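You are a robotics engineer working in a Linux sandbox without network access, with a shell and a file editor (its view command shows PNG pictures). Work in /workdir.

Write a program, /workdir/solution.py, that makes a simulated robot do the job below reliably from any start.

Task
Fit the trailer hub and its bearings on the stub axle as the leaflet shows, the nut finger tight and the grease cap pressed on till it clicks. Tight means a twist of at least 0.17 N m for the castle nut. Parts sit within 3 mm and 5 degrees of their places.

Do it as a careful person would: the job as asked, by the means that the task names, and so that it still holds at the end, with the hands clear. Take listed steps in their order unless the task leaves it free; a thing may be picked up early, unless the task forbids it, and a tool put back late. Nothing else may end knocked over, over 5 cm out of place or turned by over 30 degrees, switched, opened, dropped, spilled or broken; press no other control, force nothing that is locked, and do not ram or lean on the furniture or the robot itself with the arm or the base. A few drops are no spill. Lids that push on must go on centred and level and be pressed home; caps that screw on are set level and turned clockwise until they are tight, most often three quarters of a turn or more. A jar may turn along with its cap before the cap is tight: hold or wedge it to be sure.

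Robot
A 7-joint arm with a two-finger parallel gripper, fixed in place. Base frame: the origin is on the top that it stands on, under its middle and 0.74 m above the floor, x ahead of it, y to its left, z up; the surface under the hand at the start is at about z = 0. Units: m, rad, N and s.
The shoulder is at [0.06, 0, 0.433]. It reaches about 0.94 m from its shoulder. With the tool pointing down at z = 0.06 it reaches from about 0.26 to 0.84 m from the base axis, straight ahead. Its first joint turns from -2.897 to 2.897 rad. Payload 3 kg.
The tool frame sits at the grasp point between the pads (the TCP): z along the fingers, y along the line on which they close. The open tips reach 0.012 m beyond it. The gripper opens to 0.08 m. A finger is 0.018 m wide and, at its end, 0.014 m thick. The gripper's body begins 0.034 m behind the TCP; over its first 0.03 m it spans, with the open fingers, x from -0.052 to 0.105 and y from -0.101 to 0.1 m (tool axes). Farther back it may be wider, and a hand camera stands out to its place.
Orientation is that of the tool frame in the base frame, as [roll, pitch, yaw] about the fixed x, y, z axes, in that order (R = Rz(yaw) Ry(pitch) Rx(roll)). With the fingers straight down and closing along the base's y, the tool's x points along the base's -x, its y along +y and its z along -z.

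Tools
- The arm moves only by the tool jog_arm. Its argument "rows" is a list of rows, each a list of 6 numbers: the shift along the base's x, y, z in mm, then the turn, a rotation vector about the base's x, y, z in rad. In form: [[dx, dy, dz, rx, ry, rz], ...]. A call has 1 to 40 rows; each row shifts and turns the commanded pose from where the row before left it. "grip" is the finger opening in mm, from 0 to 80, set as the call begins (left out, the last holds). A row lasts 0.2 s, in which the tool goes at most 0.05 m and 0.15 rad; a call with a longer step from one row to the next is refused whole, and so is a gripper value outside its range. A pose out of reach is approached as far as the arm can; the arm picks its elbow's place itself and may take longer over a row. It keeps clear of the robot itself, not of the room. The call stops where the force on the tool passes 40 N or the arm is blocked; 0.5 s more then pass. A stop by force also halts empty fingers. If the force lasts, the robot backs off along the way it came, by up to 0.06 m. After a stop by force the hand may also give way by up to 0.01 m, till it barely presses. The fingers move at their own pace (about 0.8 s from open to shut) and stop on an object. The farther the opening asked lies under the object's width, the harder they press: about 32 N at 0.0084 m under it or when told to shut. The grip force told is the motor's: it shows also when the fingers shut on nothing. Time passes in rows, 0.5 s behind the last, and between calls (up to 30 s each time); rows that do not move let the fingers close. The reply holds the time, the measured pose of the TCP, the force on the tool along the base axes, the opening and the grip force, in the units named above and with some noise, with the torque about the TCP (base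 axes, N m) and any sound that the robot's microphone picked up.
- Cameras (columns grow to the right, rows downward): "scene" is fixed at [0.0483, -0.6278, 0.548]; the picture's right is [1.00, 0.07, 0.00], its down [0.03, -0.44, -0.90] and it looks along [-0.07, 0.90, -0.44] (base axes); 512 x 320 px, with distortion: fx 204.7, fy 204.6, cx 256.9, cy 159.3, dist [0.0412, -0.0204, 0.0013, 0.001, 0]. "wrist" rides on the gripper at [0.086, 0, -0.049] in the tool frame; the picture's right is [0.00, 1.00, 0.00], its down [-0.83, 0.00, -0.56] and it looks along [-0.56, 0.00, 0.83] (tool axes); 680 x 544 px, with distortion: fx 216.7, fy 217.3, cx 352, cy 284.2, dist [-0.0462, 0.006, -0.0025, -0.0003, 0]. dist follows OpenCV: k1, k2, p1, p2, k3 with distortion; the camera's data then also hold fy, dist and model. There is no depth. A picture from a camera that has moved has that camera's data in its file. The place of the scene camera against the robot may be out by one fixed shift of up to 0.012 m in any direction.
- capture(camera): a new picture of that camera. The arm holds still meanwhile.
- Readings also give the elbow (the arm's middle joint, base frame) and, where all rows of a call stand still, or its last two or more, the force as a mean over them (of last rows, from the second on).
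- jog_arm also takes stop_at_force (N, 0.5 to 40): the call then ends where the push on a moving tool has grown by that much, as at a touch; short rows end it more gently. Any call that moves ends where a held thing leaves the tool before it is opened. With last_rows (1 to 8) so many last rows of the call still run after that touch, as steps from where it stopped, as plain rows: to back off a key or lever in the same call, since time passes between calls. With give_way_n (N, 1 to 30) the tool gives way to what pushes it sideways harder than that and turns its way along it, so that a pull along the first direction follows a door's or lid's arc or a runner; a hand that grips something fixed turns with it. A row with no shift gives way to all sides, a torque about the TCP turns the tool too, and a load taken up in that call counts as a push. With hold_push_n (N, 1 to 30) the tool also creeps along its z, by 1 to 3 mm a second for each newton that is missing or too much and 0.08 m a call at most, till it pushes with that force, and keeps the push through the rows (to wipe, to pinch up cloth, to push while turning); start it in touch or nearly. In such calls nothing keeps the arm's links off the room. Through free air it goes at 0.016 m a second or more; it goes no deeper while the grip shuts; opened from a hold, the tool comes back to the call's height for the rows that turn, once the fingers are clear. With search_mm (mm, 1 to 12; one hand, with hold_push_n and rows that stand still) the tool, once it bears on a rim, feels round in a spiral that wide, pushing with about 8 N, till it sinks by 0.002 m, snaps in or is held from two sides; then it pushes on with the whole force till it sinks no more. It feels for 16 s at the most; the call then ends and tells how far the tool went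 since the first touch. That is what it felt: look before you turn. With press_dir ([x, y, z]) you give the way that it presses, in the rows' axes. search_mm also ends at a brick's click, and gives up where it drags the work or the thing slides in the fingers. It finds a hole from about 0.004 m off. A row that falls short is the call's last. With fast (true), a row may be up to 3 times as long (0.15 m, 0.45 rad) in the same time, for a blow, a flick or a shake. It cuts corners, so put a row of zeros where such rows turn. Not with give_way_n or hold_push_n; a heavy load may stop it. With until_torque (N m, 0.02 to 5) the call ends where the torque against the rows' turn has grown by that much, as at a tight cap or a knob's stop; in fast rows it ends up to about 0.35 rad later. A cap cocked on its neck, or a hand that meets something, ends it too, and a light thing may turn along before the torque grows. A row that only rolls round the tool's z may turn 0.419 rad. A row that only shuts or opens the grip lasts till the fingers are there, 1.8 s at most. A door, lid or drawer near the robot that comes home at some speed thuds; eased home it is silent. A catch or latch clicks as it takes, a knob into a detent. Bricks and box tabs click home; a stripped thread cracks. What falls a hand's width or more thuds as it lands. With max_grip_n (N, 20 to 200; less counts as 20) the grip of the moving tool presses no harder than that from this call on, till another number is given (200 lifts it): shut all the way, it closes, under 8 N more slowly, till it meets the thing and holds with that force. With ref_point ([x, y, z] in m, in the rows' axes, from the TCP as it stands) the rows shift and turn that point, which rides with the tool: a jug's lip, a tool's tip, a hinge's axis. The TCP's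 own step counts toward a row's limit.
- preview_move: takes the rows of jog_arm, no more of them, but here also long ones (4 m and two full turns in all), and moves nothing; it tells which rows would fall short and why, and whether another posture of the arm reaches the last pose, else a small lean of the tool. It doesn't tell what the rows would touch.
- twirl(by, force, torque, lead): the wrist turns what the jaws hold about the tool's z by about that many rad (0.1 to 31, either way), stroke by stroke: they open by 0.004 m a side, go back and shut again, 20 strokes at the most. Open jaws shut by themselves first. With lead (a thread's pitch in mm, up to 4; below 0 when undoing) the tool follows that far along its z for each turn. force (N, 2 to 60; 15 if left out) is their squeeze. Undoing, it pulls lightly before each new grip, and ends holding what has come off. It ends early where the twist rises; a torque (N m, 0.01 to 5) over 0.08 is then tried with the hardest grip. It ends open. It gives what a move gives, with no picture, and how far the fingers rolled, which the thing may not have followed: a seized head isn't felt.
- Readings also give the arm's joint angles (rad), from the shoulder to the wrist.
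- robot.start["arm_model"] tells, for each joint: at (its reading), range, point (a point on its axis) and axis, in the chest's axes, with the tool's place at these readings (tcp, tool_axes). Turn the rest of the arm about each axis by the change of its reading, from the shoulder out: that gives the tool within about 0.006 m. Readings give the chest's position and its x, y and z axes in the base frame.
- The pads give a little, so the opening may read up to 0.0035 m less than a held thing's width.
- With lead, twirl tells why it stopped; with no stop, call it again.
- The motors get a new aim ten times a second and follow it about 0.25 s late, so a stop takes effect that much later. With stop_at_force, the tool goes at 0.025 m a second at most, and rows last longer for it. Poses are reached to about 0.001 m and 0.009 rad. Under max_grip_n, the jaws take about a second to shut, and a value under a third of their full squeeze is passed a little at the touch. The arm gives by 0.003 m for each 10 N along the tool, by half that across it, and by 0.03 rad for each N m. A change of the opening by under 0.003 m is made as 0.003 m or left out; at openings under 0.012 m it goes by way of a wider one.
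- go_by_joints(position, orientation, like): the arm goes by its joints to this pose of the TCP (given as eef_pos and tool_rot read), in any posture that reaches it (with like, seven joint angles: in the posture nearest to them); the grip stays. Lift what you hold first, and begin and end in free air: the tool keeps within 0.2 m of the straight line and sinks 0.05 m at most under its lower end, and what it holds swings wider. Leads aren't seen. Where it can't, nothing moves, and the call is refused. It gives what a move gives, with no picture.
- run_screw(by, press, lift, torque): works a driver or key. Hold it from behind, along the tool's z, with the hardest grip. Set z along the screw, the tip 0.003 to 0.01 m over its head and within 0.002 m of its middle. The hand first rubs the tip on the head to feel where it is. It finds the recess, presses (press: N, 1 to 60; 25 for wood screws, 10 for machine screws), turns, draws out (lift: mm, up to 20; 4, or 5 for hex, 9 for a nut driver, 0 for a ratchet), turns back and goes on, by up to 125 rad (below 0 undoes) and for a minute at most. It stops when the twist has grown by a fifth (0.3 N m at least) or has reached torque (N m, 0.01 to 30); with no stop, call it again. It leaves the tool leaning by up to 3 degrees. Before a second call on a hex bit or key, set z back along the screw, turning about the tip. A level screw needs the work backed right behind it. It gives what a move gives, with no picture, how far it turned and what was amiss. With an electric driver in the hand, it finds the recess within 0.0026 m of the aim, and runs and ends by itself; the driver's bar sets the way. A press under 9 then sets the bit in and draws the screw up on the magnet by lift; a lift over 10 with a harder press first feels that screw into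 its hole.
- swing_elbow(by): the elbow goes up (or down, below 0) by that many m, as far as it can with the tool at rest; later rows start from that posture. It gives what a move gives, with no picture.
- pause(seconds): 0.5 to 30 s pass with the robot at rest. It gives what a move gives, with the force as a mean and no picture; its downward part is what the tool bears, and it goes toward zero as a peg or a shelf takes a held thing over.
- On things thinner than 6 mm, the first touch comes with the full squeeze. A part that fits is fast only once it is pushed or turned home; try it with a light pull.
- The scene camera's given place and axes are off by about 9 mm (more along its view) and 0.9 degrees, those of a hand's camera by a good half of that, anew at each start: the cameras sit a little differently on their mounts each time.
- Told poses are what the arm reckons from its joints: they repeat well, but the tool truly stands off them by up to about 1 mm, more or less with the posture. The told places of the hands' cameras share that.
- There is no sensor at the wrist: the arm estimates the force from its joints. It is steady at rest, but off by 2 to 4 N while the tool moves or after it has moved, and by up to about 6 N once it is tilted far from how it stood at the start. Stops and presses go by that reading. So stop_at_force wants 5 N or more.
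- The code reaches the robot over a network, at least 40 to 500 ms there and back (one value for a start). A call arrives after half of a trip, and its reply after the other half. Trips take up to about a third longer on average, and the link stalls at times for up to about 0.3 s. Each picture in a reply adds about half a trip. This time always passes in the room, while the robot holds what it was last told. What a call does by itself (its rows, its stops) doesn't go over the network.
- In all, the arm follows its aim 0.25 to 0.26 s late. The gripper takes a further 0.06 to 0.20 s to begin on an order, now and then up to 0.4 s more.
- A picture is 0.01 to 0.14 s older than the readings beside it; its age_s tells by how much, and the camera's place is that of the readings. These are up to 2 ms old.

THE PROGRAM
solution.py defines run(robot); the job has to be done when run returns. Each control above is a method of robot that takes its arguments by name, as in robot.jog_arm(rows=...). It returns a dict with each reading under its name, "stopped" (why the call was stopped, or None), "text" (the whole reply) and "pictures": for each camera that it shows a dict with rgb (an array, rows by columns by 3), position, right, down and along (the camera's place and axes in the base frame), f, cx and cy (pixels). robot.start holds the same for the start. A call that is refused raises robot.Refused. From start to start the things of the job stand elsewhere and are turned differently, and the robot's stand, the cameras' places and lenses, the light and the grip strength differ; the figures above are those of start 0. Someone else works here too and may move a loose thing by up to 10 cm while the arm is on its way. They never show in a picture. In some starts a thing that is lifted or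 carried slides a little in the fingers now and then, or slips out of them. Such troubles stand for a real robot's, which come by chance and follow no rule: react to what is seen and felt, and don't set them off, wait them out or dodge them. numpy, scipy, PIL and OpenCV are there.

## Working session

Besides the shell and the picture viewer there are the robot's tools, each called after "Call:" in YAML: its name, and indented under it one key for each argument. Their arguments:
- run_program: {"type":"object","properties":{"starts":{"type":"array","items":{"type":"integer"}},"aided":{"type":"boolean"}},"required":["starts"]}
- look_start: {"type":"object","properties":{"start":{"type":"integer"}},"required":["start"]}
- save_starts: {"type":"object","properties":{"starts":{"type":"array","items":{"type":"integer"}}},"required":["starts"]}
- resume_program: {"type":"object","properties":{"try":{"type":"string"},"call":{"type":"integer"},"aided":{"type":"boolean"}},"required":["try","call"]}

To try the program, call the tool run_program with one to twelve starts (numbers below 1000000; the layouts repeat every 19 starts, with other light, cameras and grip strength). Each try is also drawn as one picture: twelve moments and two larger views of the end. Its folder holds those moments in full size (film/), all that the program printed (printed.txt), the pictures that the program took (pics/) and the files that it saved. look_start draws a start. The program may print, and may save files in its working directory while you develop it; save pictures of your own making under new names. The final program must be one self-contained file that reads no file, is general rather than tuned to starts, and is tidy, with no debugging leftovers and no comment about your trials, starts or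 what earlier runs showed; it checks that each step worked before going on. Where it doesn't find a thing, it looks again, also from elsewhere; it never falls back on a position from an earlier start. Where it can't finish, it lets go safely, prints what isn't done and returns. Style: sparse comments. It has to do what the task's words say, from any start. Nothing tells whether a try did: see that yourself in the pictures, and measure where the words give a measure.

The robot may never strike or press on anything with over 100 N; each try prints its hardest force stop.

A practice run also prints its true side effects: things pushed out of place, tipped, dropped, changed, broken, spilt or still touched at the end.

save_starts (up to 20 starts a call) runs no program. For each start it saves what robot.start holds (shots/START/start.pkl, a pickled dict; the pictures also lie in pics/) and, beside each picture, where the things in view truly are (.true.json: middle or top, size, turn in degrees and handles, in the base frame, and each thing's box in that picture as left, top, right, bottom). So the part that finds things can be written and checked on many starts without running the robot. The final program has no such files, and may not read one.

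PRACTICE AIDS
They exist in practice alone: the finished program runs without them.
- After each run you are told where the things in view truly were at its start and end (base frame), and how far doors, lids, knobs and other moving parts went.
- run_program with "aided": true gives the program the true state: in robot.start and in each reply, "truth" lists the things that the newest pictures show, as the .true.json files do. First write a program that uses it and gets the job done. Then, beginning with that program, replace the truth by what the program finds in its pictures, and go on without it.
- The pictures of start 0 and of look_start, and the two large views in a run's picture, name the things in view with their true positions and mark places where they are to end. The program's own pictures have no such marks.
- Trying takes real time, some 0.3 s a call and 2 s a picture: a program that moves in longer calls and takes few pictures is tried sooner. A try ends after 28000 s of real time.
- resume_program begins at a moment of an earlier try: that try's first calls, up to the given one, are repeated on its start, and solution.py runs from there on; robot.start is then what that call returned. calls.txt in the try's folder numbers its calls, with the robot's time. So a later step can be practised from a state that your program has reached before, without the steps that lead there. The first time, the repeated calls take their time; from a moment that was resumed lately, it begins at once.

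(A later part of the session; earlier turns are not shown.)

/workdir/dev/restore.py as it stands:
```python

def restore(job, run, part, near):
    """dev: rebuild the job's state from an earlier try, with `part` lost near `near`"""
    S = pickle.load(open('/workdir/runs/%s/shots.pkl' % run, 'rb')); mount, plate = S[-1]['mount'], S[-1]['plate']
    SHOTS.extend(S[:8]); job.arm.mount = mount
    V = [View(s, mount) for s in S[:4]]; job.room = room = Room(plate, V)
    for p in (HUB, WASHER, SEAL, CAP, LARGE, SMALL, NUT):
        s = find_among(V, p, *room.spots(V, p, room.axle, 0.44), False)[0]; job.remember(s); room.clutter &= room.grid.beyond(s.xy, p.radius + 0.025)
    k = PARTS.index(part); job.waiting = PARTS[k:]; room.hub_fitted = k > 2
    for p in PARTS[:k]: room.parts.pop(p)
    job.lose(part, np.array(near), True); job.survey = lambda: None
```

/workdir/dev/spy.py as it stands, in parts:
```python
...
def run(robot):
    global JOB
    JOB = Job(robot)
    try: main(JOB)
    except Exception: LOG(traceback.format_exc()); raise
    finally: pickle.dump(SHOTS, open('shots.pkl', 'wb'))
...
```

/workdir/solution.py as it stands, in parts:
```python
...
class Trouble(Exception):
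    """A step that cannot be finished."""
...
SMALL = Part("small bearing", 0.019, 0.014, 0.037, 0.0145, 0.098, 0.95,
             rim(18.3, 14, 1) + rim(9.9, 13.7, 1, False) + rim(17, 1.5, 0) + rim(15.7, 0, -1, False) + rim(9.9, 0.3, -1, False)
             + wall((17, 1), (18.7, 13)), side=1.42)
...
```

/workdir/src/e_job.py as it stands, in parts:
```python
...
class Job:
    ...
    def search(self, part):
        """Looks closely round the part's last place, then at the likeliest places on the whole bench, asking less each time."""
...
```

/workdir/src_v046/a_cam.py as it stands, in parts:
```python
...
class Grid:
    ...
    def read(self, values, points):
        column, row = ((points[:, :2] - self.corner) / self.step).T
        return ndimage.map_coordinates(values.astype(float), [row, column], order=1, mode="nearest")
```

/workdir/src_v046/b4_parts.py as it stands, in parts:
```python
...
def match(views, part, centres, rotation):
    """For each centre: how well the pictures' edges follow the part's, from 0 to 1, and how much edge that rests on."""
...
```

Call:
run_program:
  starts: [200,201,202,203,204,205,206,207,208,209,210,211]
  aided: false

```text
start 200: the program ran to its end; ended at 674 s after 232 calls; force stops 0; side effects: none; picture: runs/047_start200/film.png
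truly, at the start (base frame, m): hub oil seal middle [0.52, 0.326, 0.005], turned -131.0 degrees; large taper bearing middle [0.632, 0.36, 0.008], turned 50.0 degrees; trailer hub middle [0.289, 0.239, 0.03], turned 31.0 degrees; small taper bearing middle [0.349, 0.394, 0.007], turned 154.0 degrees; thrust washer middle [0.635, 0.281, 0.018], turned -135.0 degrees; castle nut middle [0.411, 0.044, 0.008], turned 113.0 degrees; grease cap middle [0.462, -0.066, 0.018], turned -135.0 degrees; hub leaflet middle [0.742, 0.075, 0.133], turned -134.0 degrees
truly, at the end (base frame, m): trailer hub middle [0.449, 0.187, 0.065], turned 31.0 degrees; grease cap middle [0.449, 0.187, 0.105], turned -136.0 degrees; hub leaflet middle [0.742, 0.075, 0.133], turned -134.0 degrees
Done: the hub is fitted, the nut is tight and the cap is on.

start 201: the program ran to its end; ended at 723 s after 261 calls; force stops 1, the hardest at 40 N; side effects: none; picture: runs/047_start201/film.png
truly, at the start (base frame, m): hub oil seal middle [0.211, 0.448, 0.005], turned 135.0 degrees; large taper bearing middle [0.099, 0.497, 0.008], turned -97.0 degrees; trailer hub middle [0.33, 0.215, 0.03], turned 98.0 degrees; small taper bearing middle [0.216, 0.593, 0.007], turned 96.0 degrees; thrust washer middle [0.3, 0.548, 0.018], turned -90.0 degrees; castle nut middle [0.137, 0.637, 0.008], turned -158.0 degrees; grease cap middle [0.411, 0.401, 0.018], turned -101.0 degrees; hub leaflet middle [0.57, 0.281, 0.133], turned -89.0 degrees
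truly, at the end (base frame, m): trailer hub middle [0.235, 0.35, 0.065], turned 99.0 degrees; grease cap middle [0.235, 0.35, 0.105], turned -101.0 degrees; hub leaflet middle [0.57, 0.281, 0.133], turned -89.0 degrees
Done: the hub is fitted, the nut is tight and the cap is on.

start 202: the program ran to its end; ended at 766 s after 275 calls; force stops 0; side effects: none; picture: runs/047_start202/film.png
truly, at the start (base frame, m): hub oil seal middle [0.689, 0.19, 0.005], turned -42.0 degrees; large taper bearing middle [0.615, 0.094, 0.008], turned 54.0 degrees; trailer hub middle [0.393, 0.308, 0.03], turned -51.0 degrees; small taper bearing middle [0.575, 0.342, 0.007], turned -76.0 degrees; thrust washer middle [0.706, 0.281, 0.018], turned -135.0 degrees; castle nut middle [0.557, 0.056, 0.008], turned -145.0 degrees; grease cap middle [0.427, 0.08, 0.018], turned 109.0 degrees; hub leaflet middle [0.709, -0.052, 0.133], turned -134.0 degrees
truly, at the end (base frame, m): trailer hub middle [0.52, 0.187, 0.065], turned -51.0 degrees; grease cap middle [0.52, 0.187, 0.105], turned 109.0 degrees; hub leaflet middle [0.709, -0.052, 0.133], turned -134.0 degrees
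Done: the hub is fitted, the nut is tight and the cap is on.

start 203: the program ran to its end; ended at 1391 s after 571 calls; force stops 0; side effects: none; picture: runs/047_start203/film.png
truly, at the start (base frame, m): hub oil seal middle [0.301, 0.628, 0.005], turned -65.0 degrees; large taper bearing middle [0.162, 0.678, 0.008], turned 170.0 degrees; trailer hub middle [0.17, 0.32, 0.03], turned 148.0 degrees; small taper bearing middle [0.16, 0.601, 0.007], turned 8.0 degrees; thrust washer middle [0.25, 0.698, 0.018], turned -90.0 degrees; castle nut middle [0.123, 0.778, 0.008], turned 164.0 degrees; grease cap middle [0.085, 0.557, 0.018], turned 25.0 degrees; hub leaflet middle [0.478, 0.547, 0.133], turned -91.0 degrees
truly, at the end (base frame, m): trailer hub middle [0.185, 0.5, 0.065], turned 148.0 degrees; small taper bearing middle [0.166, 0.584, 0.007], turned -127.0 degrees; grease cap middle [0.085, 0.557, 0.018], turned 25.0 degrees; hub leaflet middle [0.478, 0.547, 0.133], turned -91.0 degrees
Stopped: the small bearing could not be brought to the axle. Not fitted: small bearing, washer, castle nut, grease cap.

start 204: the program ran to its end; ended at 616 s after 228 calls; force stops 0; side effects: none; picture: runs/047_start204/film.png
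truly, at the start (base frame, m): hub oil seal middle [0.102, 0.347, 0.005], turned -17.0 degrees; large taper bearing middle [0.419, 0.549, 0.008], turned 43.0 degrees; trailer hub middle [0.23, 0.154, 0.03], turned 143.0 degrees; small taper bearing middle [0.275, 0.477, 0.007], turned 30.0 degrees; thrust washer middle [0.3, 0.548, 0.018], turned -90.0 degrees; castle nut middle [0.353, 0.601, 0.008], turned -168.0 degrees; grease cap middle [0.185, 0.612, 0.018], turned 151.0 degrees
truly, at the end (base frame, m): trailer hub middle [0.235, 0.35, 0.065], turned 143.0 degrees; grease cap middle [0.235, 0.35, 0.105], turned 151.0 degrees; hub leaflet middle [0.503, 0.232, 0.133], turned -83.0 degrees
Done: the hub is fitted, the nut is tight and the cap is on.

start 205: the program ran to its end; ended at 732 s after 280 calls; force stops 1, the hardest at 40 N; side effects: none; picture: runs/047_start205/film.png
truly, at the start (base frame, m): hub oil seal middle [0.437, -0.207, 0.005], turned 104.0 degrees; large taper bearing middle [0.524, -0.199, 0.008], turned -119.0 degrees; trailer hub middle [0.058, -0.304, 0.03], turned -165.0 degrees; small taper bearing middle [0.617, -0.276, 0.007], turned 176.0 degrees; thrust washer middle [0.498, -0.3, 0.018], turned 180.0 degrees; castle nut middle [0.452, -0.339, 0.008], turned 105.0 degrees; grease cap middle [0.36, -0.379, 0.018], turned -103.0 degrees
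truly, at the end (base frame, m): trailer hub middle [0.3, -0.234, 0.065], turned -164.0 degrees; grease cap middle [0.3, -0.234, 0.105], turned -96.0 degrees; hub leaflet middle [0.319, -0.577, 0.133], turned 179.0 degrees
Done: the hub is fitted, the nut is tight and the cap is on.

start 206: the program ran to its end; ended at 686 s after 241 calls; force stops 0; side effects: none; picture: runs/047_start206/film.png
truly, at the start (base frame, m): hub oil seal middle [0.687, 0.128, 0.005], turned 117.0 degrees; large taper bearing middle [0.704, 0.33, 0.008], turned -176.0 degrees; trailer hub middle [0.294, -0.007, 0.03], turned -20.0 degrees; small taper bearing middle [0.586, 0.285, 0.007], turned 33.0 degrees; thrust washer middle [0.635, 0.211, 0.018], turned -135.0 degrees; castle nut middle [0.559, 0.207, 0.008], turned -171.0 degrees; grease cap middle [0.488, -0.008, 0.018], turned 84.0 degrees; hub leaflet middle [0.649, -0.144, 0.133], turned -132.0 degrees
truly, at the end (base frame, m): trailer hub middle [0.449, 0.116, 0.065], turned -20.0 degrees; grease cap middle [0.449, 0.116, 0.105], turned 85.0 degrees; hub leaflet middle [0.649, -0.144, 0.133], turned -132.0 degrees
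Done: the hub is fitted, the nut is tight and the cap is on.

start 207: the program ran to its end; ended at 743 s after 286 calls; force stops 0; side effects: none; picture: runs/047_start207/film.png
truly, at the start (base frame, m): hub oil seal middle [0.603, 0.345, 0.005], turned -141.0 degrees; large taper bearing middle [0.448, 0.336, 0.008], turned -10.0 degrees; trailer hub middle [0.335, 0.093, 0.03], turned -121.0 degrees; small taper bearing middle [0.565, 0.037, 0.007], turned -72.0 degrees; thrust washer middle [0.706, 0.281, 0.018], turned -135.0 degrees; castle nut middle [0.442, 0.444, 0.008], turned -113.0 degrees; grease cap middle [0.638, 0.109, 0.018], turned 11.0 degrees; hub leaflet middle [0.78, -0.032, 0.133], turned -135.0 degrees
truly, at the end (base frame, m): trailer hub middle [0.52, 0.187, 0.065], turned -121.0 degrees; grease cap middle [0.52, 0.187, 0.105], turned 12.0 degrees; hub leaflet middle [0.78, -0.032, 0.133], turned -135.0 degrees
Done: the hub is fitted, the nut is tight and the cap is on.

start 208: the program ran to its end; ended at 701 s after 275 calls; force stops 0; side effects: none; picture: runs/047_start208/film.png
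truly, at the start (base frame, m): hub oil seal middle [0.478, -0.056, 0.005], turned 128.0 degrees; large taper bearing middle [0.689, -0.376, 0.008], turned -50.0 degrees; trailer hub middle [0.24, -0.14, 0.03], turned 93.0 degrees; small taper bearing middle [0.646, -0.174, 0.007], turned -128.0 degrees; thrust washer middle [0.648, -0.3, 0.018], turned 180.0 degrees; castle nut middle [0.355, -0.116, 0.008], turned 148.0 degrees; grease cap middle [0.241, -0.276, 0.018], turned 1.0 degrees
truly, at the end (base frame, m): trailer hub middle [0.45, -0.234, 0.065], turned 93.0 degrees; grease cap middle [0.45, -0.234, 0.105], turned 1.0 degrees; hub leaflet middle [0.442, -0.549, 0.133], turned -179.0 degrees
Done: the hub is fitted, the nut is tight and the cap is on.

start 209: the program ran to its end; ended at 816 s after 321 calls; force stops 0; side effects: none; picture: runs/047_start209/film.png
truly, at the start (base frame, m): hub oil seal middle [0.353, 0.057, 0.005], turned 88.0 degrees; large taper bearing middle [0.541, 0.377, 0.008], turned -127.0 degrees; trailer hub middle [0.313, -0.081, 0.03], turned 121.0 degrees; small taper bearing middle [0.585, 0.269, 0.007], turned -119.0 degrees; thrust washer middle [0.635, 0.211, 0.018], turned -135.0 degrees; castle nut middle [0.442, 0.253, 0.008], turned 60.0 degrees; grease cap middle [0.705, 0.323, 0.018], turned -92.0 degrees; hub leaflet middle [0.693, -0.012, 0.133], turned -131.0 degrees
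truly, at the end (base frame, m): trailer hub middle [0.449, 0.117, 0.065], turned 122.0 degrees; grease cap middle [0.449, 0.117, 0.105], turned -92.0 degrees; hub leaflet middle [0.693, -0.012, 0.133], turned -131.0 degrees
Done: the hub is fitted, the nut is tight and the cap is on.

start 210: the program ran to its end; ended at 754 s after 267 calls; force stops 0; side effects: none; picture: runs/047_start210/film.png
truly, at the start (base frame, m): hub oil seal middle [0.585, 0.483, 0.005], turned -87.0 degrees; large taper bearing middle [0.566, 0.326, 0.008], turned 165.0 degrees; trailer hub middle [0.439, 0.038, 0.03], turned -153.0 degrees; small taper bearing middle [0.616, 0.265, 0.007], turned -81.0 degrees; thrust washer middle [0.706, 0.281, 0.018], turned -135.0 degrees; castle nut middle [0.813, 0.266, 0.008], turned -23.0 degrees; grease cap middle [0.639, 0.076, 0.018], turned -5.0 degrees
truly, at the end (base frame, m): trailer hub middle [0.52, 0.187, 0.065], turned -153.0 degrees; grease cap middle [0.52, 0.187, 0.105], turned 6.0 degrees; hub leaflet middle [0.793, -0.009, 0.133], turned -138.0 degrees
Done: the hub is fitted, the nut is tight and the cap is on.

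start 211: the program ran to its end; ended at 696 s after 247 calls; force stops 0; side effects: none; picture: runs/047_start211/film.png
truly, at the start (base frame, m): hub oil seal middle [0.773, 0.267, 0.005], turned -64.0 degrees; large taper bearing middle [0.464, 0.41, 0.008], turned -132.0 degrees; trailer hub middle [0.375, 0.122, 0.03], turned -67.0 degrees; small taper bearing middle [0.69, 0.223, 0.007], turned 137.0 degrees; thrust washer middle [0.706, 0.352, 0.018], turned -135.0 degrees; castle nut middle [0.553, 0.095, 0.008], turned -63.0 degrees; grease cap middle [0.605, 0.427, 0.018], turned 80.0 degrees; hub leaflet middle [0.675, -0.015, 0.133], turned -135.0 degrees
truly, at the end (base frame, m): trailer hub middle [0.519, 0.257, 0.065], turned -67.0 degrees; grease cap middle [0.519, 0.257, 0.105], turned 80.0 degrees; hub leaflet middle [0.675, -0.015, 0.133], turned -135.0 degrees
Done: the hub is fitted, the nut is tight and the cap is on.
```

```bash
cd /workdir && rm -rf src_v047 && cp -r src src_v047 && ls runs/047_start203 && ls runs/047_start203/pics | wc -l && awk '{print $1,$2,$4}' runs/047_start203/calls.txt | grep -v "jog_arm" | awk '{printf "%s:%s:%s ", $1,$2,substr($3,1,3)}' | fold -w 220 | head -30
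```

```text
calls.txt
film
film.png
pics
printed.txt
solution.py
224
3:3.9:cap 5:7.6:cap 7:11.4:cap 9:15.1:cap 13:20.0:cap 15:23.7:cap 17:27.4:cap 19:31.1:cap 20:45.4:pre 22:47.5:cap 23:48.5:pre 26:51.6:cap 38:87.3:pre 69:158.9:pre 72:163.0:cap 73:163.8:pre 76:167.0:cap 90:206.7:pre 103:2
37.3:pre 106:241.2:cap 107:241.8:pre 110:244.5:cap 124:295.1:pre 127:303.7:cap 128:304.5:pre 131:307.6:cap 145:333.9:cap 147:337.7:cap 149:341.4:cap 151:345.0:cap 152:354.9:pre 156:366.9:cap 157:369.2:pre 160:372.4:cap 1
66:388.2:pre 167:388.5:pre 168:388.7:pre 169:389.0:pre 170:389.2:pre 171:389.4:pre 172:389.6:pre 181:401.4:cap 183:405.1:cap 185:408.8:cap 187:412.4:cap 188:428.1:pre 192:439.9:cap 193:442.0:pre 196:445.0:cap 200:459.0:p
re 201:459.2:pre 202:459.4:pre 203:459.6:pre 204:459.9:pre 205:460.2:pre 206:460.4:pre 215:472.7:cap 217:476.4:cap 219:480.1:cap 221:483.8:cap 222:498.8:pre 226:506.2:cap 227:508.2:pre 230:511.3:cap 234:525.4:pre 243:540
.1:cap 245:543.8:cap 247:547.5:cap 249:551.3:cap 250:567.4:pre 254:576.6:cap 255:579.7:pre 258:582.9:cap 263:598.2:pre 272:612.9:cap 274:616.6:cap 276:620.3:cap 278:623.9:cap 279:639.2:pre 283:648.4:cap 284:650.8:pre 287
:653.9:cap 291:668.4:pre 300:683.0:cap 302:686.7:cap 304:690.4:cap 306:694.1:cap 307:711.2:pre 311:720.4:cap 312:723.4:pre 315:726.8:cap 319:741.2:pre 328:755.6:cap 330:759.3:cap 332:763.0:cap 334:766.7:cap 335:783.0:pre
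 339:792.2:cap 340:795.4:pre 343:798.5:cap 347:812.3:pre 356:827.0:cap 358:830.6:cap 360:834.3:cap 362:838.0:cap 363:853.0:pre 367:862.3:cap 368:864.5:pre 371:867.6:cap 375:881.9:pre 384:896.9:cap 386:900.7:cap 388:904.5
:cap 390:908.1:cap 391:924.4:pre 395:933.6:cap 396:936.6:pre 399:939.7:cap 403:953.3:pre 412:968.0:cap 414:971.7:cap 416:975.5:cap 418:979.1:cap 419:994.3:pre 423:1003.5:cap 424:1005.6:pre 427:1008.8:cap 431:1022.7:pre 4
40:1037.0:cap 442:1040.6:cap 444:1044.3:cap 446:1048.0:cap 447:1063.0:pre 451:1072.2:cap 452:1074.3:pre 455:1077.4:cap 466:1103.7:cap 468:1107.4:cap 470:1111.1:cap 472:1114.8:cap 477:1134.9:cap 479:1138.6:cap 481:1142.3:
cap 483:1146.0:cap 488:1172.8:cap 490:1176.5:cap 492:1180.1:cap 494:1183.9:cap 495:1192.7:pre 499:1202.0:cap 500:1204.3:pre 503:1207.4:cap 508:1222.8:pre 517:1237.1:cap 519:1240.8:cap 521:1244.6:cap 523:1248.3:cap 528:12
69.2:cap 530:1272.9:cap 532:1276.6:cap 534:1280.3:cap 539:1308.0:cap 541:1311.7:cap 543:1315.4:cap 545:1319.1:cap 546:1329.3:pre 550:1334.3:cap 551:1337.5:pre 557:1369.6:cap 561:1382.8:pre 562:1383.1:pre 563:1383.3:pre 5
64:1383.5:pre 565:1383.8:pre 566:1384.0:pre 567:1384.2:pre 
```

View /workdir/runs/047_start203/film.png

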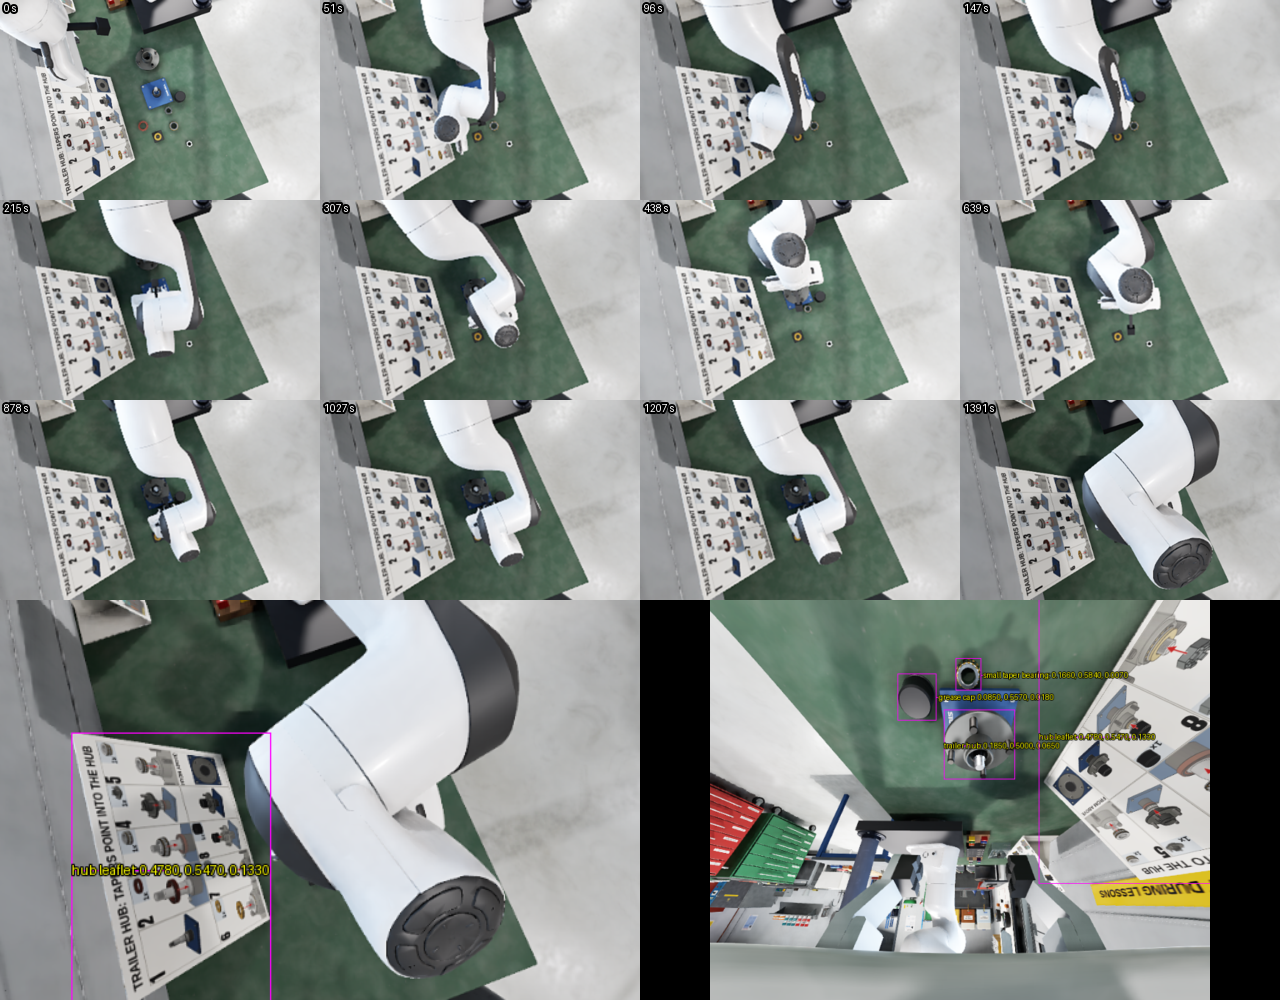

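```bash
cd /workdir && cat src/*.py dev/spy.py > solution.py && sed -n '132,146p;160,181p' runs/047_start203/calls.txt | tr '\n' ';'; ls runs/047_start203/pics | sed -n '1,60p' | tr '\n' ' '
```

```text
132 308.9 s jog_arm;133 310.0 s jog_arm;134 311.1 s jog_arm;135 319.1 s jog_arm;136 321.4 s jog_arm;137 323.5 s jog_arm;138 324.7 s jog_arm;139 326.6 s jog_arm;140 327.8 s jog_arm;141 329.7 s jog_arm;142 330.9 s jog_arm;143 332.6 s jog_arm;144 333.7 s jog_arm;145 333.9 s capture;146 337.5 s jog_arm;160 372.4 s capture;161 375.0 s jog_arm;162 376.1 s jog_arm;163 377.3 s jog_arm;164 384.8 s jog_arm;165 387.0 s jog_arm;166 388.2 s preview_move;167 388.5 s preview_move;168 388.7 s preview_move;169 389.0 s preview_move;170 389.2 s preview_move;171 389.4 s preview_move;172 389.6 s preview_move;173 390.9 s jog_arm;174 392.1 s jog_arm;175 393.8 s jog_arm;176 395.4 s jog_arm;177 397.3 s jog_arm;178 398.4 s jog_arm;179 400.0 s jog_arm;180 401.1 s jog_arm;181 401.4 s capture;000_scene.json 000_scene.png 000_wrist.json 000_wrist.png 003_wrist.json 003_wrist.png 006_wrist.json 006_wrist.png 008_wrist.json 008_wrist.png 011_wrist.json 011_wrist.png 015_wrist.json 015_wrist.png 018_wrist.json 018_wrist.png 021_wrist.json 021_wrist.png 023_wrist.json 023_wrist.png 027_wrist.json 027_wrist.png 032_wrist.json 032_wrist.png 091_wrist.json 091_wrist.png 096_wrist.json 096_wrist.png 132_wrist.json 132_wrist.png 136_wrist.json 136_wrist.png 156_wrist.json 156_wrist.png 161_wrist.json 161_wrist.png 176_wrist.json 176_wrist.png 178_wrist.json 178_wrist.png 180_wrist.json 180_wrist.png 183_wrist.json 183_wrist.png 189_wrist.json 189_wrist.png 193_wrist.json 193_wrist.png 215_wrist.json 215_wrist.png 217_wrist.json 217_wrist.png 220_wrist.json 220_wrist.png 222_wrist.json 222_wrist.png 228_wrist.json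 228_wrist.png 232_wrist.json 232_wrist.png 
```

Call:
run_program:
  starts: [203]
  aided: true

```text
start 203: the program ran to its end; ended at 700 s after 247 calls; force stops 0; side effects: none; picture: runs/048_start203/film.png
truly, at the start (base frame, m): hub oil seal middle [0.301, 0.628, 0.005], turned -65.0 degrees; large taper bearing middle [0.162, 0.678, 0.008], turned 170.0 degrees; trailer hub middle [0.17, 0.32, 0.03], turned 148.0 degrees; small taper bearing middle [0.16, 0.601, 0.007], turned 8.0 degrees; thrust washer middle [0.25, 0.698, 0.018], turned -90.0 degrees; castle nut middle [0.123, 0.778, 0.008], turned 164.0 degrees; grease cap middle [0.085, 0.557, 0.018], turned 25.0 degrees; hub leaflet middle [0.478, 0.547, 0.133], turned -91.0 degrees
truly, at the end (base frame, m): trailer hub middle [0.185, 0.5, 0.065], turned 148.0 degrees; grease cap middle [0.185, 0.5, 0.105], turned 25.0 degrees; hub leaflet middle [0.478, 0.547, 0.133], turned -91.0 degrees
Done: the hub is fitted, the nut is tight and the cap is on.
```

```bash
cd /workdir && cat > dev/r203.py <<'E'

def main(job):
    restore(job, '048_start203', SMALL, (0.16, 0.601))
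    job.waiting = [SMALL]
    pick = job.pick; count = [0]
    def limited(part):
        count[0] += 1
        if count[0] > 4: raise Trouble('test limit')
        pick(part)
    job.pick = limited
    job.run()
E
cat src/*.py dev/spy.py dev/restore.py dev/r203.py > solution.py
```

```text
(no output)
```

Call:
resume_program:
  try: "047_start203"
  call: 139
  aided: true

```text
start 203: the program ran to its end; ended at 628 s after 129 calls; force stops 0; side effects: none; picture: runs/049_start203/film.png
truly, at the start (base frame, m): hub oil seal middle [0.301, 0.628, 0.005], turned -65.0 degrees; large taper bearing middle [0.162, 0.678, 0.008], turned 170.0 degrees; trailer hub middle [0.17, 0.32, 0.03], turned 148.0 degrees; small taper bearing middle [0.16, 0.601, 0.007], turned 8.0 degrees; thrust washer middle [0.25, 0.698, 0.018], turned -90.0 degrees; castle nut middle [0.123, 0.778, 0.008], turned 164.0 degrees; grease cap middle [0.085, 0.557, 0.018], turned 25.0 degrees; hub leaflet middle [0.478, 0.547, 0.133], turned -91.0 degrees
truly, at the end (base frame, m): 
Stopped: test limit. Not fitted: small bearing.
```

```bash
cd /workdir && cut -c1-210 runs/049_start203/log.txt; cat dev/shots.py | head -30; cat dev/crops.py | head -30
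```

```text
  short 344.1 [0.184 0.517 0.156] [ 0.06  1.45  1.37  2.12 -1.54  1.38 -3.64]
369 sweep [0.16  0.601 0.155] [ 0.4  1.2  1.1  1.9 -1.3  1.1 -2.3]
369 likeliest merit 1.14 small bearing sc 0.81 tilt 180 at [0.162, 0.597, 0.007]
369 plan_grasp gap 0.006 yaw 3.31 pitch -2.71 lean 0.44 open 14 depth 9
390 plan_grasp gap 0.007 yaw 3.31 pitch -2.71 lean 0.44 open 14 depth 9
395 confirm small bearing sc 0.72 tilt 180 at [0.162, 0.598, 0.007]
408 pick small bearing width 0.0354 force 20.2 offset [ 0.8 -0.6  9.6]
  ! 411.6 stopped in row 3: the held thing left the tool; the commanded pose is now the measured one [0.162 0.601 0.063] 0.0158
  unwound [ 0.7  1.2  1.1  1.5 -1.   1.5 -2.8] [ 1.2  0.2  0.1  2.2 -0.   0.7 -0.8]
443 sweep [0.163 0.601 0.154] [ 0.9  0.7  0.5  2.  -0.5  0.6 -2.7]
443 likeliest merit 1.07 small bearing sc 0.80 tilt 180 at [0.163, 0.594, 0.007] err [-0.0, 1.0, 0.0] true tilt 180
443 plan_grasp gap 0.006 yaw 3.31 pitch -2.71 lean 0.44 open 14 depth 9
464 plan_grasp gap 0.006 yaw 3.31 pitch -2.71 lean 0.44 open 14 depth 9
470 confirm small bearing sc 0.74 tilt 180 at [0.162, 0.594, 0.007] err [-0.5, 1.2, 0.0] true tilt 180
482 pick small bearing width 0.0352 force 20.1 offset [0.6 0.6 9.4]
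  ! 485.9 stopped in row 3: the held thing left the tool; the commanded pose is now the measured one [0.162 0.597 0.062] 0.0194
507 sweep [0.162 0.596 0.155] [ 1.8  0.6 -0.4  2.   0.4  0.6  1.2]
507 likeliest merit 1.01 small bearing sc 0.79 tilt 180 at [0.163, 0.59, 0.007] err [-0.2, 0.4, 0.0] true tilt 180
507 plan_grasp gap 0.003 yaw 3.31 pitch -2.71 lean 0.44 open 14 depth 9
535 plan_grasp gap 0.003 yaw 3.31 pitch -2.71 lean 0.44 open 14 depth 9
541 confirm small bearing sc 0.75 tilt 180 at [0.163, 0.591, 0.007] err [-0.5, 0.6, 0.0] true tilt 180
554 pick small bearing width 0.035 force 17.0 offset [ 0.5 -0.2  9.5]
  ! 557.4 stopped in row 3: the held thing left the tool; the commanded pose is now the measured one [0.163 0.594 0.062] 0.017
579 sweep [0.163 0.593 0.155] [ 1.8  0.6 -0.4  2.   0.4  0.6  1.2]
579 likeliest merit 0.91 small bearing sc 0.77 tilt 180 at [0.162, 0.586, 0.007] err [0.5, 1.0, 0.0] true tilt 180
579 plan_grasp gap 0.003 yaw 0.17 pitch 2.44 lean 0.70 open 14 depth 10
602 plan_grasp gap 0.003 yaw 0.17 pitch 2.44 lean 0.70 open 14 depth 10
608 confirm small bearing sc 0.81 tilt 180 at [0.163, 0.586, 0.007] err [0.8, 1.0, 0.0] true tilt 180
626 pick FAILED small bearing
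import sys; sys.path.insert(0,'/workdir/dev')
from data import *
S=pickle.load(open(f'/workdir/runs/{sys.argv[1]}/shots.pkl','rb'))
t0,t1=float(sys.argv[2]),float(sys.argv[3]); sc=float(sys.argv[4]) if len(sys.argv)>4 else 0.7
ss=[s for s in S if t0<=s['t']<=t1]
sheet([bgr(s['rgb'][:440]) for s in ss],'/workdir/dev/o.png',min(len(ss),2 if sc>0.6 else 4),sc,['%.0f'%s['t'] for s in ss])
import sys; sys.path.insert(0,'/workdir/dev')
from data import *
globals().update(src())
def crops(run,items,half=40,zoom=2.5):
    S=pickle.load(open(f'/workdir/runs/{run}/shots.pkl','rb')); ims=[];lab=[]
    for t0,t1,p in items:
        for s in [s for s in S if t0<=s['t']<=t1]:
            u,v=View(s,s['mount']).project(np.array([p],float))[0]
            ims.append(cv2.resize(cv2.getRectSubPix(bgr(s['rgb']),(2*half,2*half),(float(u),float(v))),None,fx=zoom,fy=zoom,interpolation=cv2.INTER_CUBIC)); lab.append('%.0f'%s['t'])
    sheet(ims,'/workdir/dev/o.png',6,1,lab)
if __name__=='__main__': crops(sys.argv[1],eval(sys.argv[2]))
```

```bash
cd /workdir && python - <<'E'
import glob,re
for f in sorted(glob.glob('runs/0[2-4]*/log.txt')):
    L=open(f).read().splitlines(); pitch=None
    for i,l in enumerate(L):
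        m=re.search(r'plan_grasp gap (\S+) yaw \S+ pitch (\S+)',l)
        if m: pitch=float(m[2]); pi=i
        m=re.match(r'(\d+) pick (small|large) bearing width (\S+) force (\S+) offset (.*)',l)
        if m:
            if pitch is not None and i-pi<4 and abs(pitch)>0.15:
                nxt=' | '.join(x.strip()[:48] for x in L[i+1:i+3])
                print(f[5:17],m[1],m[2],'pitch',pitch,m[3],m[5],'->',nxt)
            pitch=None
E
```

```text
027_start55/ 69 large pitch -2.79 0.0432 [ 1.  -0.1  7.2] -> 88 lay_down [ 0.439 -0.053] lean 1.40 | 102 sweep [ 0.439 -0.053  0.155] 0.15
027_start55/ 126 large pitch -2.79 0.0439 [0.1 0.1 7. ] -> 151 lay_down [ 0.399 -0.093] lean 1.40 | 168 sweep [ 0.4   -0.094  0.156] 0.15
027_start55/ 191 large pitch -2.79 0.0446 [1.  0.4 7.4] -> 217 lay_down [ 0.399 -0.093] lean 1.40 | 234 sweep [ 0.4   -0.093  0.154] 0.15
027_start55/ 258 large pitch -2.79 0.0439 [ 0.7 -0.4  7.3] -> 284 lay_down [ 0.359 -0.093] lean 1.40 | 303 sweep [ 0.358 -0.094  0.156] 0.15
027_start55/ 328 large pitch -2.79 0.0439 [ 1.  -0.2  7.3] -> 351 lay_down [ 0.359 -0.093] lean 1.40 | == goal small bearing -1.0
027_start55/ 375 small pitch -2.79 0.0367 [ 1.1 -0.1  9.5] -> 396 lay_down [ 0.439 -0.053] lean 1.39 | 410 sweep [ 0.439 -0.053  0.155] 0.15
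027_start55/ 436 small pitch -2.79 0.0364 [0.9 0.6 9.6] -> 462 lay_down [ 0.439 -0.053] lean 1.40 | 476 sweep [ 0.439 -0.053  0.155] 0.15
027_start55/ 504 small pitch -2.79 0.0371 [ 1.1  1.  12.3] -> 530 lay_down [ 0.439 -0.053] lean 1.40 | 544 sweep [ 0.439 -0.054  0.155] 0.15
027_start55/ 570 small pitch -2.79 0.0367 [ 1.5  0.6 10.7] -> 594 lay_down [ 0.439 -0.053] lean 1.40 | == goal small bearing 1.0
027_start57/ 73 large pitch -2.79 0.0424 [0.7 0.5 7.2] -> ! 74.9 stopped in row 3: the held thing left the | 92 sweep [0.54  0.378 0.155] 0.15
027_start57/ 113 large pitch -2.79 0.0432 [1.  0.2 6.7] -> 133 lay_down [0.569 0.437] lean 1.40 | 148 sweep [0.569 0.437 0.156] 0.15
027_start57/ 170 large pitch -2.79 0.0442 [0.5 0.4 8.1] -> 197 lay_down [0.569 0.437] lean 1.40 | 212 sweep [0.57  0.437 0.155] 0.15
027_start57/ 234 large pitch -2.79 0.0444 [0.6 0.  6.8] -> 262 lay_down [0.609 0.437] lean 1.40 | 276 sweep [0.609 0.436 0.155] 0.15
027_start57/ 302 large pitch -2.79 0.0442 [ 0.3 -0.4  7.2] -> 330 lay_down [0.609 0.437] lean 1.40 | 345 sweep [0.609 0.436 0.155] 0.15
027_start57/ 368 large pitch -2.79 0.0444 [ 0.2 -0.2  7.6] -> 396 lay_down [0.609 0.437] lean 1.40 | == goal small bearing -1.0
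027_start57/ 426 small pitch -2.79 0.0371 [-0.3  0.2  8.8] -> 453 lay_down [0.569 0.397] lean 1.40 | 468 sweep [0.569 0.397 0.156] 0.15
027_start57/ 490 small pitch -2.79 0.037 [-0.2 -0.3  8.8] -> 517 lay_down [0.609 0.437] lean 1.40 | 532 sweep [0.608 0.437 0.155] 0.15
028_start58/ 374 large pitch -2.79 0.044 [0.7 0.5 7.3] -> 396 lay_down [0.28  0.188] lean 1.11 | 418 sweep [0.316 0.188 0.155] [ 0.   0.1  0.5  2
028_start58/ 470 large pitch -2.79 0.0442 [0.7 0.2 7.4] -> ! 472.9 stopped in row 5: the held thing left th | 497 sweep [0.311 0.267 0.155] [ 0.1  0.2  0.5  2
028_start58/ 521 large pitch -2.79 0.044 [0.8 0.6 7.8] -> 546 lay_down [0.28  0.188] lean 1.11 | 567 sweep [0.316 0.188 0.155] [ 0.1  0.1  0.4  2
028_start58/ 590 large pitch -2.79 0.0434 [0.1 0.2 7.8] -> 616 lay_down [0.28  0.188] lean 1.10 | 638 sweep [0.316 0.187 0.155] [ 0.1  0.1  0.4  2
030_start60/ 88 large pitch -2.71 0.0435 [1.  0.  7.6] -> 113 lay_down [ 0.67  -0.186] lean 1.61 | 134 sweep [ 0.67  -0.185  0.156] [ 0.2  0.8 -0.5
030_start60/ 154 large pitch -2.71 0.0434 [ 1.1 -0.3  8.7] -> 179 lay_down [ 0.67  -0.186] lean 1.61 | 201 sweep [ 0.67  -0.186  0.154] [ 0.2  0.8 -0.5
030_start61/ 87 large pitch -2.71 0.0432 [ 1.1 -0.2  8.4] -> 109 lay_down [ 0.59  -0.026] lean 1.61 | 130 sweep [ 0.59  -0.026  0.156] [-0.7  0.6  0.6
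030_start61/ 151 large pitch -2.71 0.0442 [1.8 0.8 7.5] -> 174 lay_down [ 0.67  -0.066] lean 1.60 | 191 sweep [ 0.67  -0.066  0.155] [ 0.2  0.6 -0.3
031_start70/ 457 small pitch 0.35 0.0368 [0.4 0.2 8.4] -> creep thread_on False [ 0.7  0.3 22.5] 0.1095 [4 | 471 thread_on foot 0.0945 force [4.9, -2.6, 0.7]
036_start89/ 310 small pitch 0.35 0.0369 [ 0.8 -0.   8.9] -> creep thread_on False [-0.3  0.3 22.1] 0.1097 [- | 328 thread_on foot 0.0941
036_start92/ 169 large pitch -0.26 0.0432 [-0.8  0.3  6.9] -> 192 thread_on foot 0.0661 | 224 press_home large bearing proud 0.1
037_start101 399 small pitch 0.17 0.037 [0.1 0.9 7.7] -> FAULT slide small bearing | creep thread_on False [ 1.2  0.3 28. ] 0.1162 [2
041_start108 291 small pitch 0.35 0.0367 [ 0.4 -0.4  8.5] -> creep thread_on False [-0.   0.7 22.4] 0.1095 [- | 307 thread_on foot 0.0944
042_start117 498 small pitch -2.79 0.0357 [0.  0.7 8.9] -> 518 lay_down [ 0.67  -0.145] lean 1.44 | unwound [-0.2  0.8  0.3  2.1 -2.2  1.4 -0.3] [-0
044_start121 577 small pitch -2.71 0.0357 [0.8 0.6 9.7] -> ! 585.6 stopped in row 9: the held thing left th | 608 press 6.3
044_start122 703 small pitch -0.17 0.0366 [ 1.1 -0.2  6.9] -> EP small bearing OK t 642-703  s21 | creep thread_on False [ 0.1 -0.2 23.2] 0.1088 [-
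044_start123 494 small pitch -2.71 0.0359 [ 1.3 -0.3  9.5] -> ! 496.9 stopped in row 3: the held thing left th | 517 sweep [0.203 0.5   0.155] [ 0.8  0.5  0.4  2
044_start123 554 small pitch -2.71 0.0351 [ 0.8 -0.4  9.6] -> 576 lay_down [0.035 0.549] lean 1.36 | 591 sweep [0.035 0.549 0.155] [ 1.   0.6  0.5  2
044_start123 617 small pitch -2.71 0.0359 [0.1 0.1 9. ] -> 641 lay_down [0.075 0.589] lean 1.35 | unwound [ 1.4  0.6  0.2  2.3 -2.7  1.2 -0.2] [ 1
044_start123 1224 small pitch -1.13 0.0361 [-0.4 -0.1  7.4] -> 1243 lay_down [0.075 0.589] lean 0.80 | unwound [ 0.7  0.7  0.8  2.2 -2.4  0.7 -0.9] [ 1
044_start124 288 large pitch -2.71 0.0437 [1.  0.7 7.7] -> ! 293.1 stopped in row 4: the held thing left th | ~ 293.1 thud
044_start124 726 small pitch -2.71 0.0355 [ 0.9 -0.1  8.6] -> ! 728.9 stopped in row 3: the held thing left th | 754 sweep [0.282 0.313 0.155] [ 0.   0.3  0.7  2
044_start124 780 small pitch -2.71 0.0357 [0.5 0.  9.7] -> ! 783.3 stopped in row 3: the held thing left th | 803 sweep [0.293 0.315 0.155] [ 1.   0.2 -0.1  2
044_start124 837 small pitch -2.71 0.0359 [ 0.8 -0.2  8.5] -> 867 lay_down [0.489 0.466] lean 1.36 | unwound [ 0.7  0.7  0.2  2.2 -2.7  1.2 -0.3] [ 0
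044_start125 472 small pitch -2.71 0.0358 [0.7 0.3 9.6] -> 497 lay_down [0.074 0.51 ] lean 1.35 | unwound [ 1.4  0.5  0.3  2.6 -2.7  1.4 -0.1] [ 1
044_start126 471 small pitch -2.71 0.0363 [ 0.5 -0.3  9. ] -> 492 lay_down [0.639 0.427] lean 1.36 | unwound [ 0.5  0.8  0.2  1.9 -2.7  1.  -0.3] [ 0
044_start126 590 small pitch -2.71 0.0363 [ 0.1 -0.1  8.9] -> 608 lay_down [0.519 0.467] lean 1.35 | 622 sweep [0.519 0.467 0.155] [ 0.3  0.8  0.5  1
044_start126 652 small pitch -2.71 0.0359 [ 0.7 -0.3  9.2] -> 676 lay_down [0.599 0.467] lean 1.36 | unwound [ 0.6  0.8  0.2  1.9 -2.7  1.  -0.4] [ 0
046_start127 275 small pitch 0.35 0.0366 [ 0.8 -0.2  8.5] -> creep thread_on False [ 0.2 -0.1 22.7] 0.11 [0.1 | 291 thread_on foot 0.0947
048_start203 277 small pitch 0.35 0.0366 [ 0.2 -0.4  8.7] -> creep thread_on False [-0.4  0.5 22.2] 0.1095 [0 | 292 thread_on foot 0.0942
049_start203 408 small pitch -2.71 0.0354 [ 0.8 -0.6  9.6] -> ! 411.6 stopped in row 3: the held thing left th | unwound [ 0.7  1.2  1.1  1.5 -1.   1.5 -2.8] [ 1
049_start203 482 small pitch -2.71 0.0352 [0.6 0.6 9.4] -> ! 485.9 stopped in row 3: the held thing left th | 507 sweep [0.162 0.596 0.155] [ 1.8  0.6 -0.4  2
049_start203 554 small pitch -2.71 0.035 [ 0.5 -0.2  9.5] -> ! 557.4 stopped in row 3: the held thing left th | 579 sweep [0.163 0.593 0.155] [ 1.8  0.6 -0.4  2
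```

```bash
cd /workdir; cat dev/drops.py; for r in 044_start126 044_start123 044_start124 044_start125; do echo == $r; grep -E "EP small|small bearing (width|sc)|lay_down|left the" runs/$r/log.txt | grep -v "^   " | awk '$1>=430 && $1<=900 || /EP small/' | grep -v confirm | cut -c1-130; done
```

```text
import os
N = int(os.getcwd().split('start')[-1]); RNG = np.random.default_rng(N)
BUDGET = {SEAL: 1, LARGE: 2, SMALL: 2, WASHER: 2, NUT: 3, CAP: 2}
class Episode(BaseException): pass
EP = dict(t=None, sweeps=0, lays=0, picks=0, broken=False, trail='')
_thread, _sweep, _lay, _lik, _pick = Job.thread_on, Job.sweep, Job.lay_down, Job.likeliest, Job.pick
def end(job, what):
    if EP['t'] is not None: LOG('EP', job.waiting[0].name, what, 't %.0f-%.0f' % (EP['t'], job.arm.reply['t']), EP['trail'])
    EP.update(t=None, sweeps=0, trail='')
def sweep(self, xy):
    EP['sweeps'] += 1
    if EP['t'] and EP['sweeps'] > 9: raise Trouble('test limit')
    v = _sweep(self, xy); t = TRUE.get(TNAME[self.waiting[0]]); EP['trail'] += ' s%s' % (t['tilt'] if t else '?')
    return v
def lay_down(self, sure=False):
    EP['trail'] += ' L%.0f' % np.degrees(self.grasp.pitch); return _lay(self, sure)
def pick(self, part):
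    _pick(self, part); EP['trail'] += '' if self.grasp else ' X'
def thread_on(self):
    part, arm = self.grasp.part, self.arm
    t = TRUE.get(TNAME[part]); tilt = t and t['tilt']
    end(self, 'OK' if part in (WASHER, SEAL) or tilt is None or abs(tilt - abs(np.degrees(self.grasp.pitch))) < 30 else 'WRONG %s' % tilt)
    if BUDGET.get(part, 0):
        BUDGET[part] -= 1; z = RNG.uniform(0.09, 0.125); self.rise(0.13)
        for _ in range(20):
            lean = RNG.uniform(0.1, 0.6) * flat(RNG.uniform(0, 6.28)); pose = Pose(at(arm.position, z), arm.yaw, lean)
            if pose.within_reach() and self.room.gaps(pose.points(0.05)).min() > 0.005 and arm.reaches([tuple(pose)]): self.move(pose); break
        arm.grip(part.width + 0.012); self.grasp = None
        LOG('  DROP', part.name, arm.reply['t'], arm.position.round(3), '%.2f' % np.linalg.norm(arm.lean)); EP.update(t=arm.reply['t'], sweeps=0, trail='')
        self.lose(part, arm.position, fell=True); raise Episode
    if EP['broken']: raise Trouble('skip')
    return _thread(self)
Job.thread_on, Job.sweep, Job.lay_down, Job.pick = thread_on, sweep, lay_down, pick
def main(job):
    job.survey()
    while job.waiting:
        try: job.fit(job.waiting[0])
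        except Episode: job.failed_holds, job.false_leads = [], []; continue
        except Trouble as e:
            end(job, 'FAIL %s' % e); EP['broken'] = True; LOG('TROUBLE', e); job.let_go()
        job.room.hub_fitted |= job.waiting.pop(0) is HUB
    job.let_go()
== 044_start126
444 likeliest merit 1.22 small bearing sc 0.88 tilt 180 at [0.589, 0.341, 0.007] err [-1.1, -0.6, 0.0] true tilt 180
471 pick small bearing width 0.0363 force 19.1 offset [ 0.5 -0.3  9. ]
492 lay_down [0.639 0.427] lean 1.36
519 likeliest merit 1.39 small bearing sc 1.06 tilt 0 at [0.605, 0.423, 0.007] err [-0.0, -1.4, 0.0] true tilt 0
545 pick small bearing width 0.0367 force 18.9 offset [ 0.4 -0.1  6.8]
EP small bearing OK t 424-545  s180 L-155 s0
564 likeliest merit 1.21 small bearing sc 0.89 tilt 180 at [0.551, 0.463, 0.007] err [0.4, -0.8, 0.0] true tilt 180
590 pick small bearing width 0.0363 force 18.6 offset [ 0.1 -0.1  8.9]
608 lay_down [0.519 0.467] lean 1.35
622 likeliest merit 1.18 small bearing sc 0.85 tilt 180 at [0.49, 0.502, 0.007] err [0.2, -0.6, 0.0] true tilt 180
652 pick small bearing width 0.0359 force 18.4 offset [ 0.7 -0.3  9.2]
676 lay_down [0.599 0.467] lean 1.36
703 likeliest merit 1.36 small bearing sc 1.03 tilt 0 at [0.569, 0.44, 0.007] err [-0.8, -0.4, 0.0] true tilt 0
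729 pick small bearing width 0.0363 force 18.5 offset [-0.   0.1  7. ]
EP small bearing OK t 550-729  s180 L-155 s180 L-155 s0
== 044_start123
440 pick small bearing width 0.0369 force 19.9 offset [-0.2  0.2  7.2]
459 likeliest merit 1.09 small bearing sc 0.76 tilt 180 at [0.205, 0.498, 0.007] err [0.3, -1.3, 0.0] true tilt 180
494 pick small bearing width 0.0359 force 18.7 offset [ 1.3 -0.3  9.5]
517 likeliest merit 1.18 small bearing sc 0.84 tilt 180 at [0.209, 0.495, 0.007] err [0.1, -1.1, 0.0] true tilt 180
554 pick small bearing width 0.0351 force 19.4 offset [ 0.8 -0.4  9.6]
576 lay_down [0.035 0.549] lean 1.36
591 likeliest merit 1.19 small bearing sc 0.85 tilt 180 at [0.004, 0.54, 0.007] err [-0.5, -1.6, 0.0] true tilt 180
617 pick small bearing width 0.0359 force 18.6 offset [0.1 0.1 9. ]
641 lay_down [0.075 0.589] lean 1.35
668 likeliest merit 0.72 small bearing sc 0.49 tilt 90 at [0.067, 0.591, 0.018] err [0.5, -2.8, 1.4] true tilt 81
696 likeliest merit 0.43 small bearing sc 0.41 tilt 90 at [0.066, 0.591, 0.018] err [-0.2, -2.8, 1.4] true tilt 81
743 likeliest merit 0.72 small bearing sc 0.49 tilt 90 at [0.066, 0.592, 0.018] err [-0.2, -2.1, 1.4] true tilt 81
EP small bearing FAIL test limit t 445-1249  s180 L-155 s180 L-155 s180 L-155 s81 s81 X X X X X X X X s81 s81 s81 s81 L-65
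== 044_start124
608 pick small bearing width 0.037 force 17.8 offset [0.1 0.3 6.9]
636 likeliest merit 1.28 small bearing sc 0.95 tilt 0 at [0.286, 0.352, 0.007] err [0.4, -1.4, 0.0] true tilt 0
668 pick small bearing width 0.0361 force 19.9 offset [ 0.3 -0.1  7.4]
EP small bearing OK t 614-668  s0
696 likeliest merit 1.19 small bearing sc 0.86 tilt 180 at [0.287, 0.313, 0.007] err [0.7, -1.9, 0.0] true tilt 180
726 pick small bearing width 0.0355 force 17.3 offset [ 0.9 -0.1  8.6]
754 likeliest merit 1.18 small bearing sc 0.83 tilt 180 at [0.292, 0.312, 0.007] err [1.0, -1.6, 0.0] true tilt 180
780 pick small bearing width 0.0357 force 19.9 offset [0.5 0.  9.7]
803 likeliest merit 1.19 small bearing sc 0.84 tilt 180 at [0.288, 0.309, 0.007]
837 pick small bearing width 0.0359 force 17.7 offset [ 0.8 -0.2  8.5]
867 lay_down [0.489 0.466] lean 1.36
898 likeliest merit 1.22 small bearing sc 0.88 tilt 0 at [0.455, 0.469, 0.007] err [0.5, -1.6, 0.0] true tilt 0
EP small bearing OK t 674-929  s180 L-155 s180 L-155 s? L-155 s0
== 044_start125
443 likeliest merit 1.20 small bearing sc 0.86 tilt 180 at [0.2, 0.613, 0.007] err [-0.0, -0.6, 0.0] true tilt 180
472 pick small bearing width 0.0358 force 17.9 offset [0.7 0.3 9.6]
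497 lay_down [0.074 0.51 ] lean 1.35
524 likeliest merit 1.40 small bearing sc 1.08 tilt 0 at [0.065, 0.48, 0.007] err [0.2, -1.0, 0.0] true tilt 0
548 pick small bearing width 0.0367 force 18.0 offset [ 0.2 -0.1  7.4]
EP small bearing OK t 422-548  s180 L-155 s0
568 likeliest merit 1.34 small bearing sc 1.00 tilt 0 at [0.099, 0.481, 0.007] err [-0.7, -0.0, 0.0] true tilt 0
595 pick small bearing width 0.037 force 18.7 offset [0.  0.5 7. ]
EP small bearing OK t 554-595  s0
877 lay_down [0.114 0.67 ] lean 0.82
```

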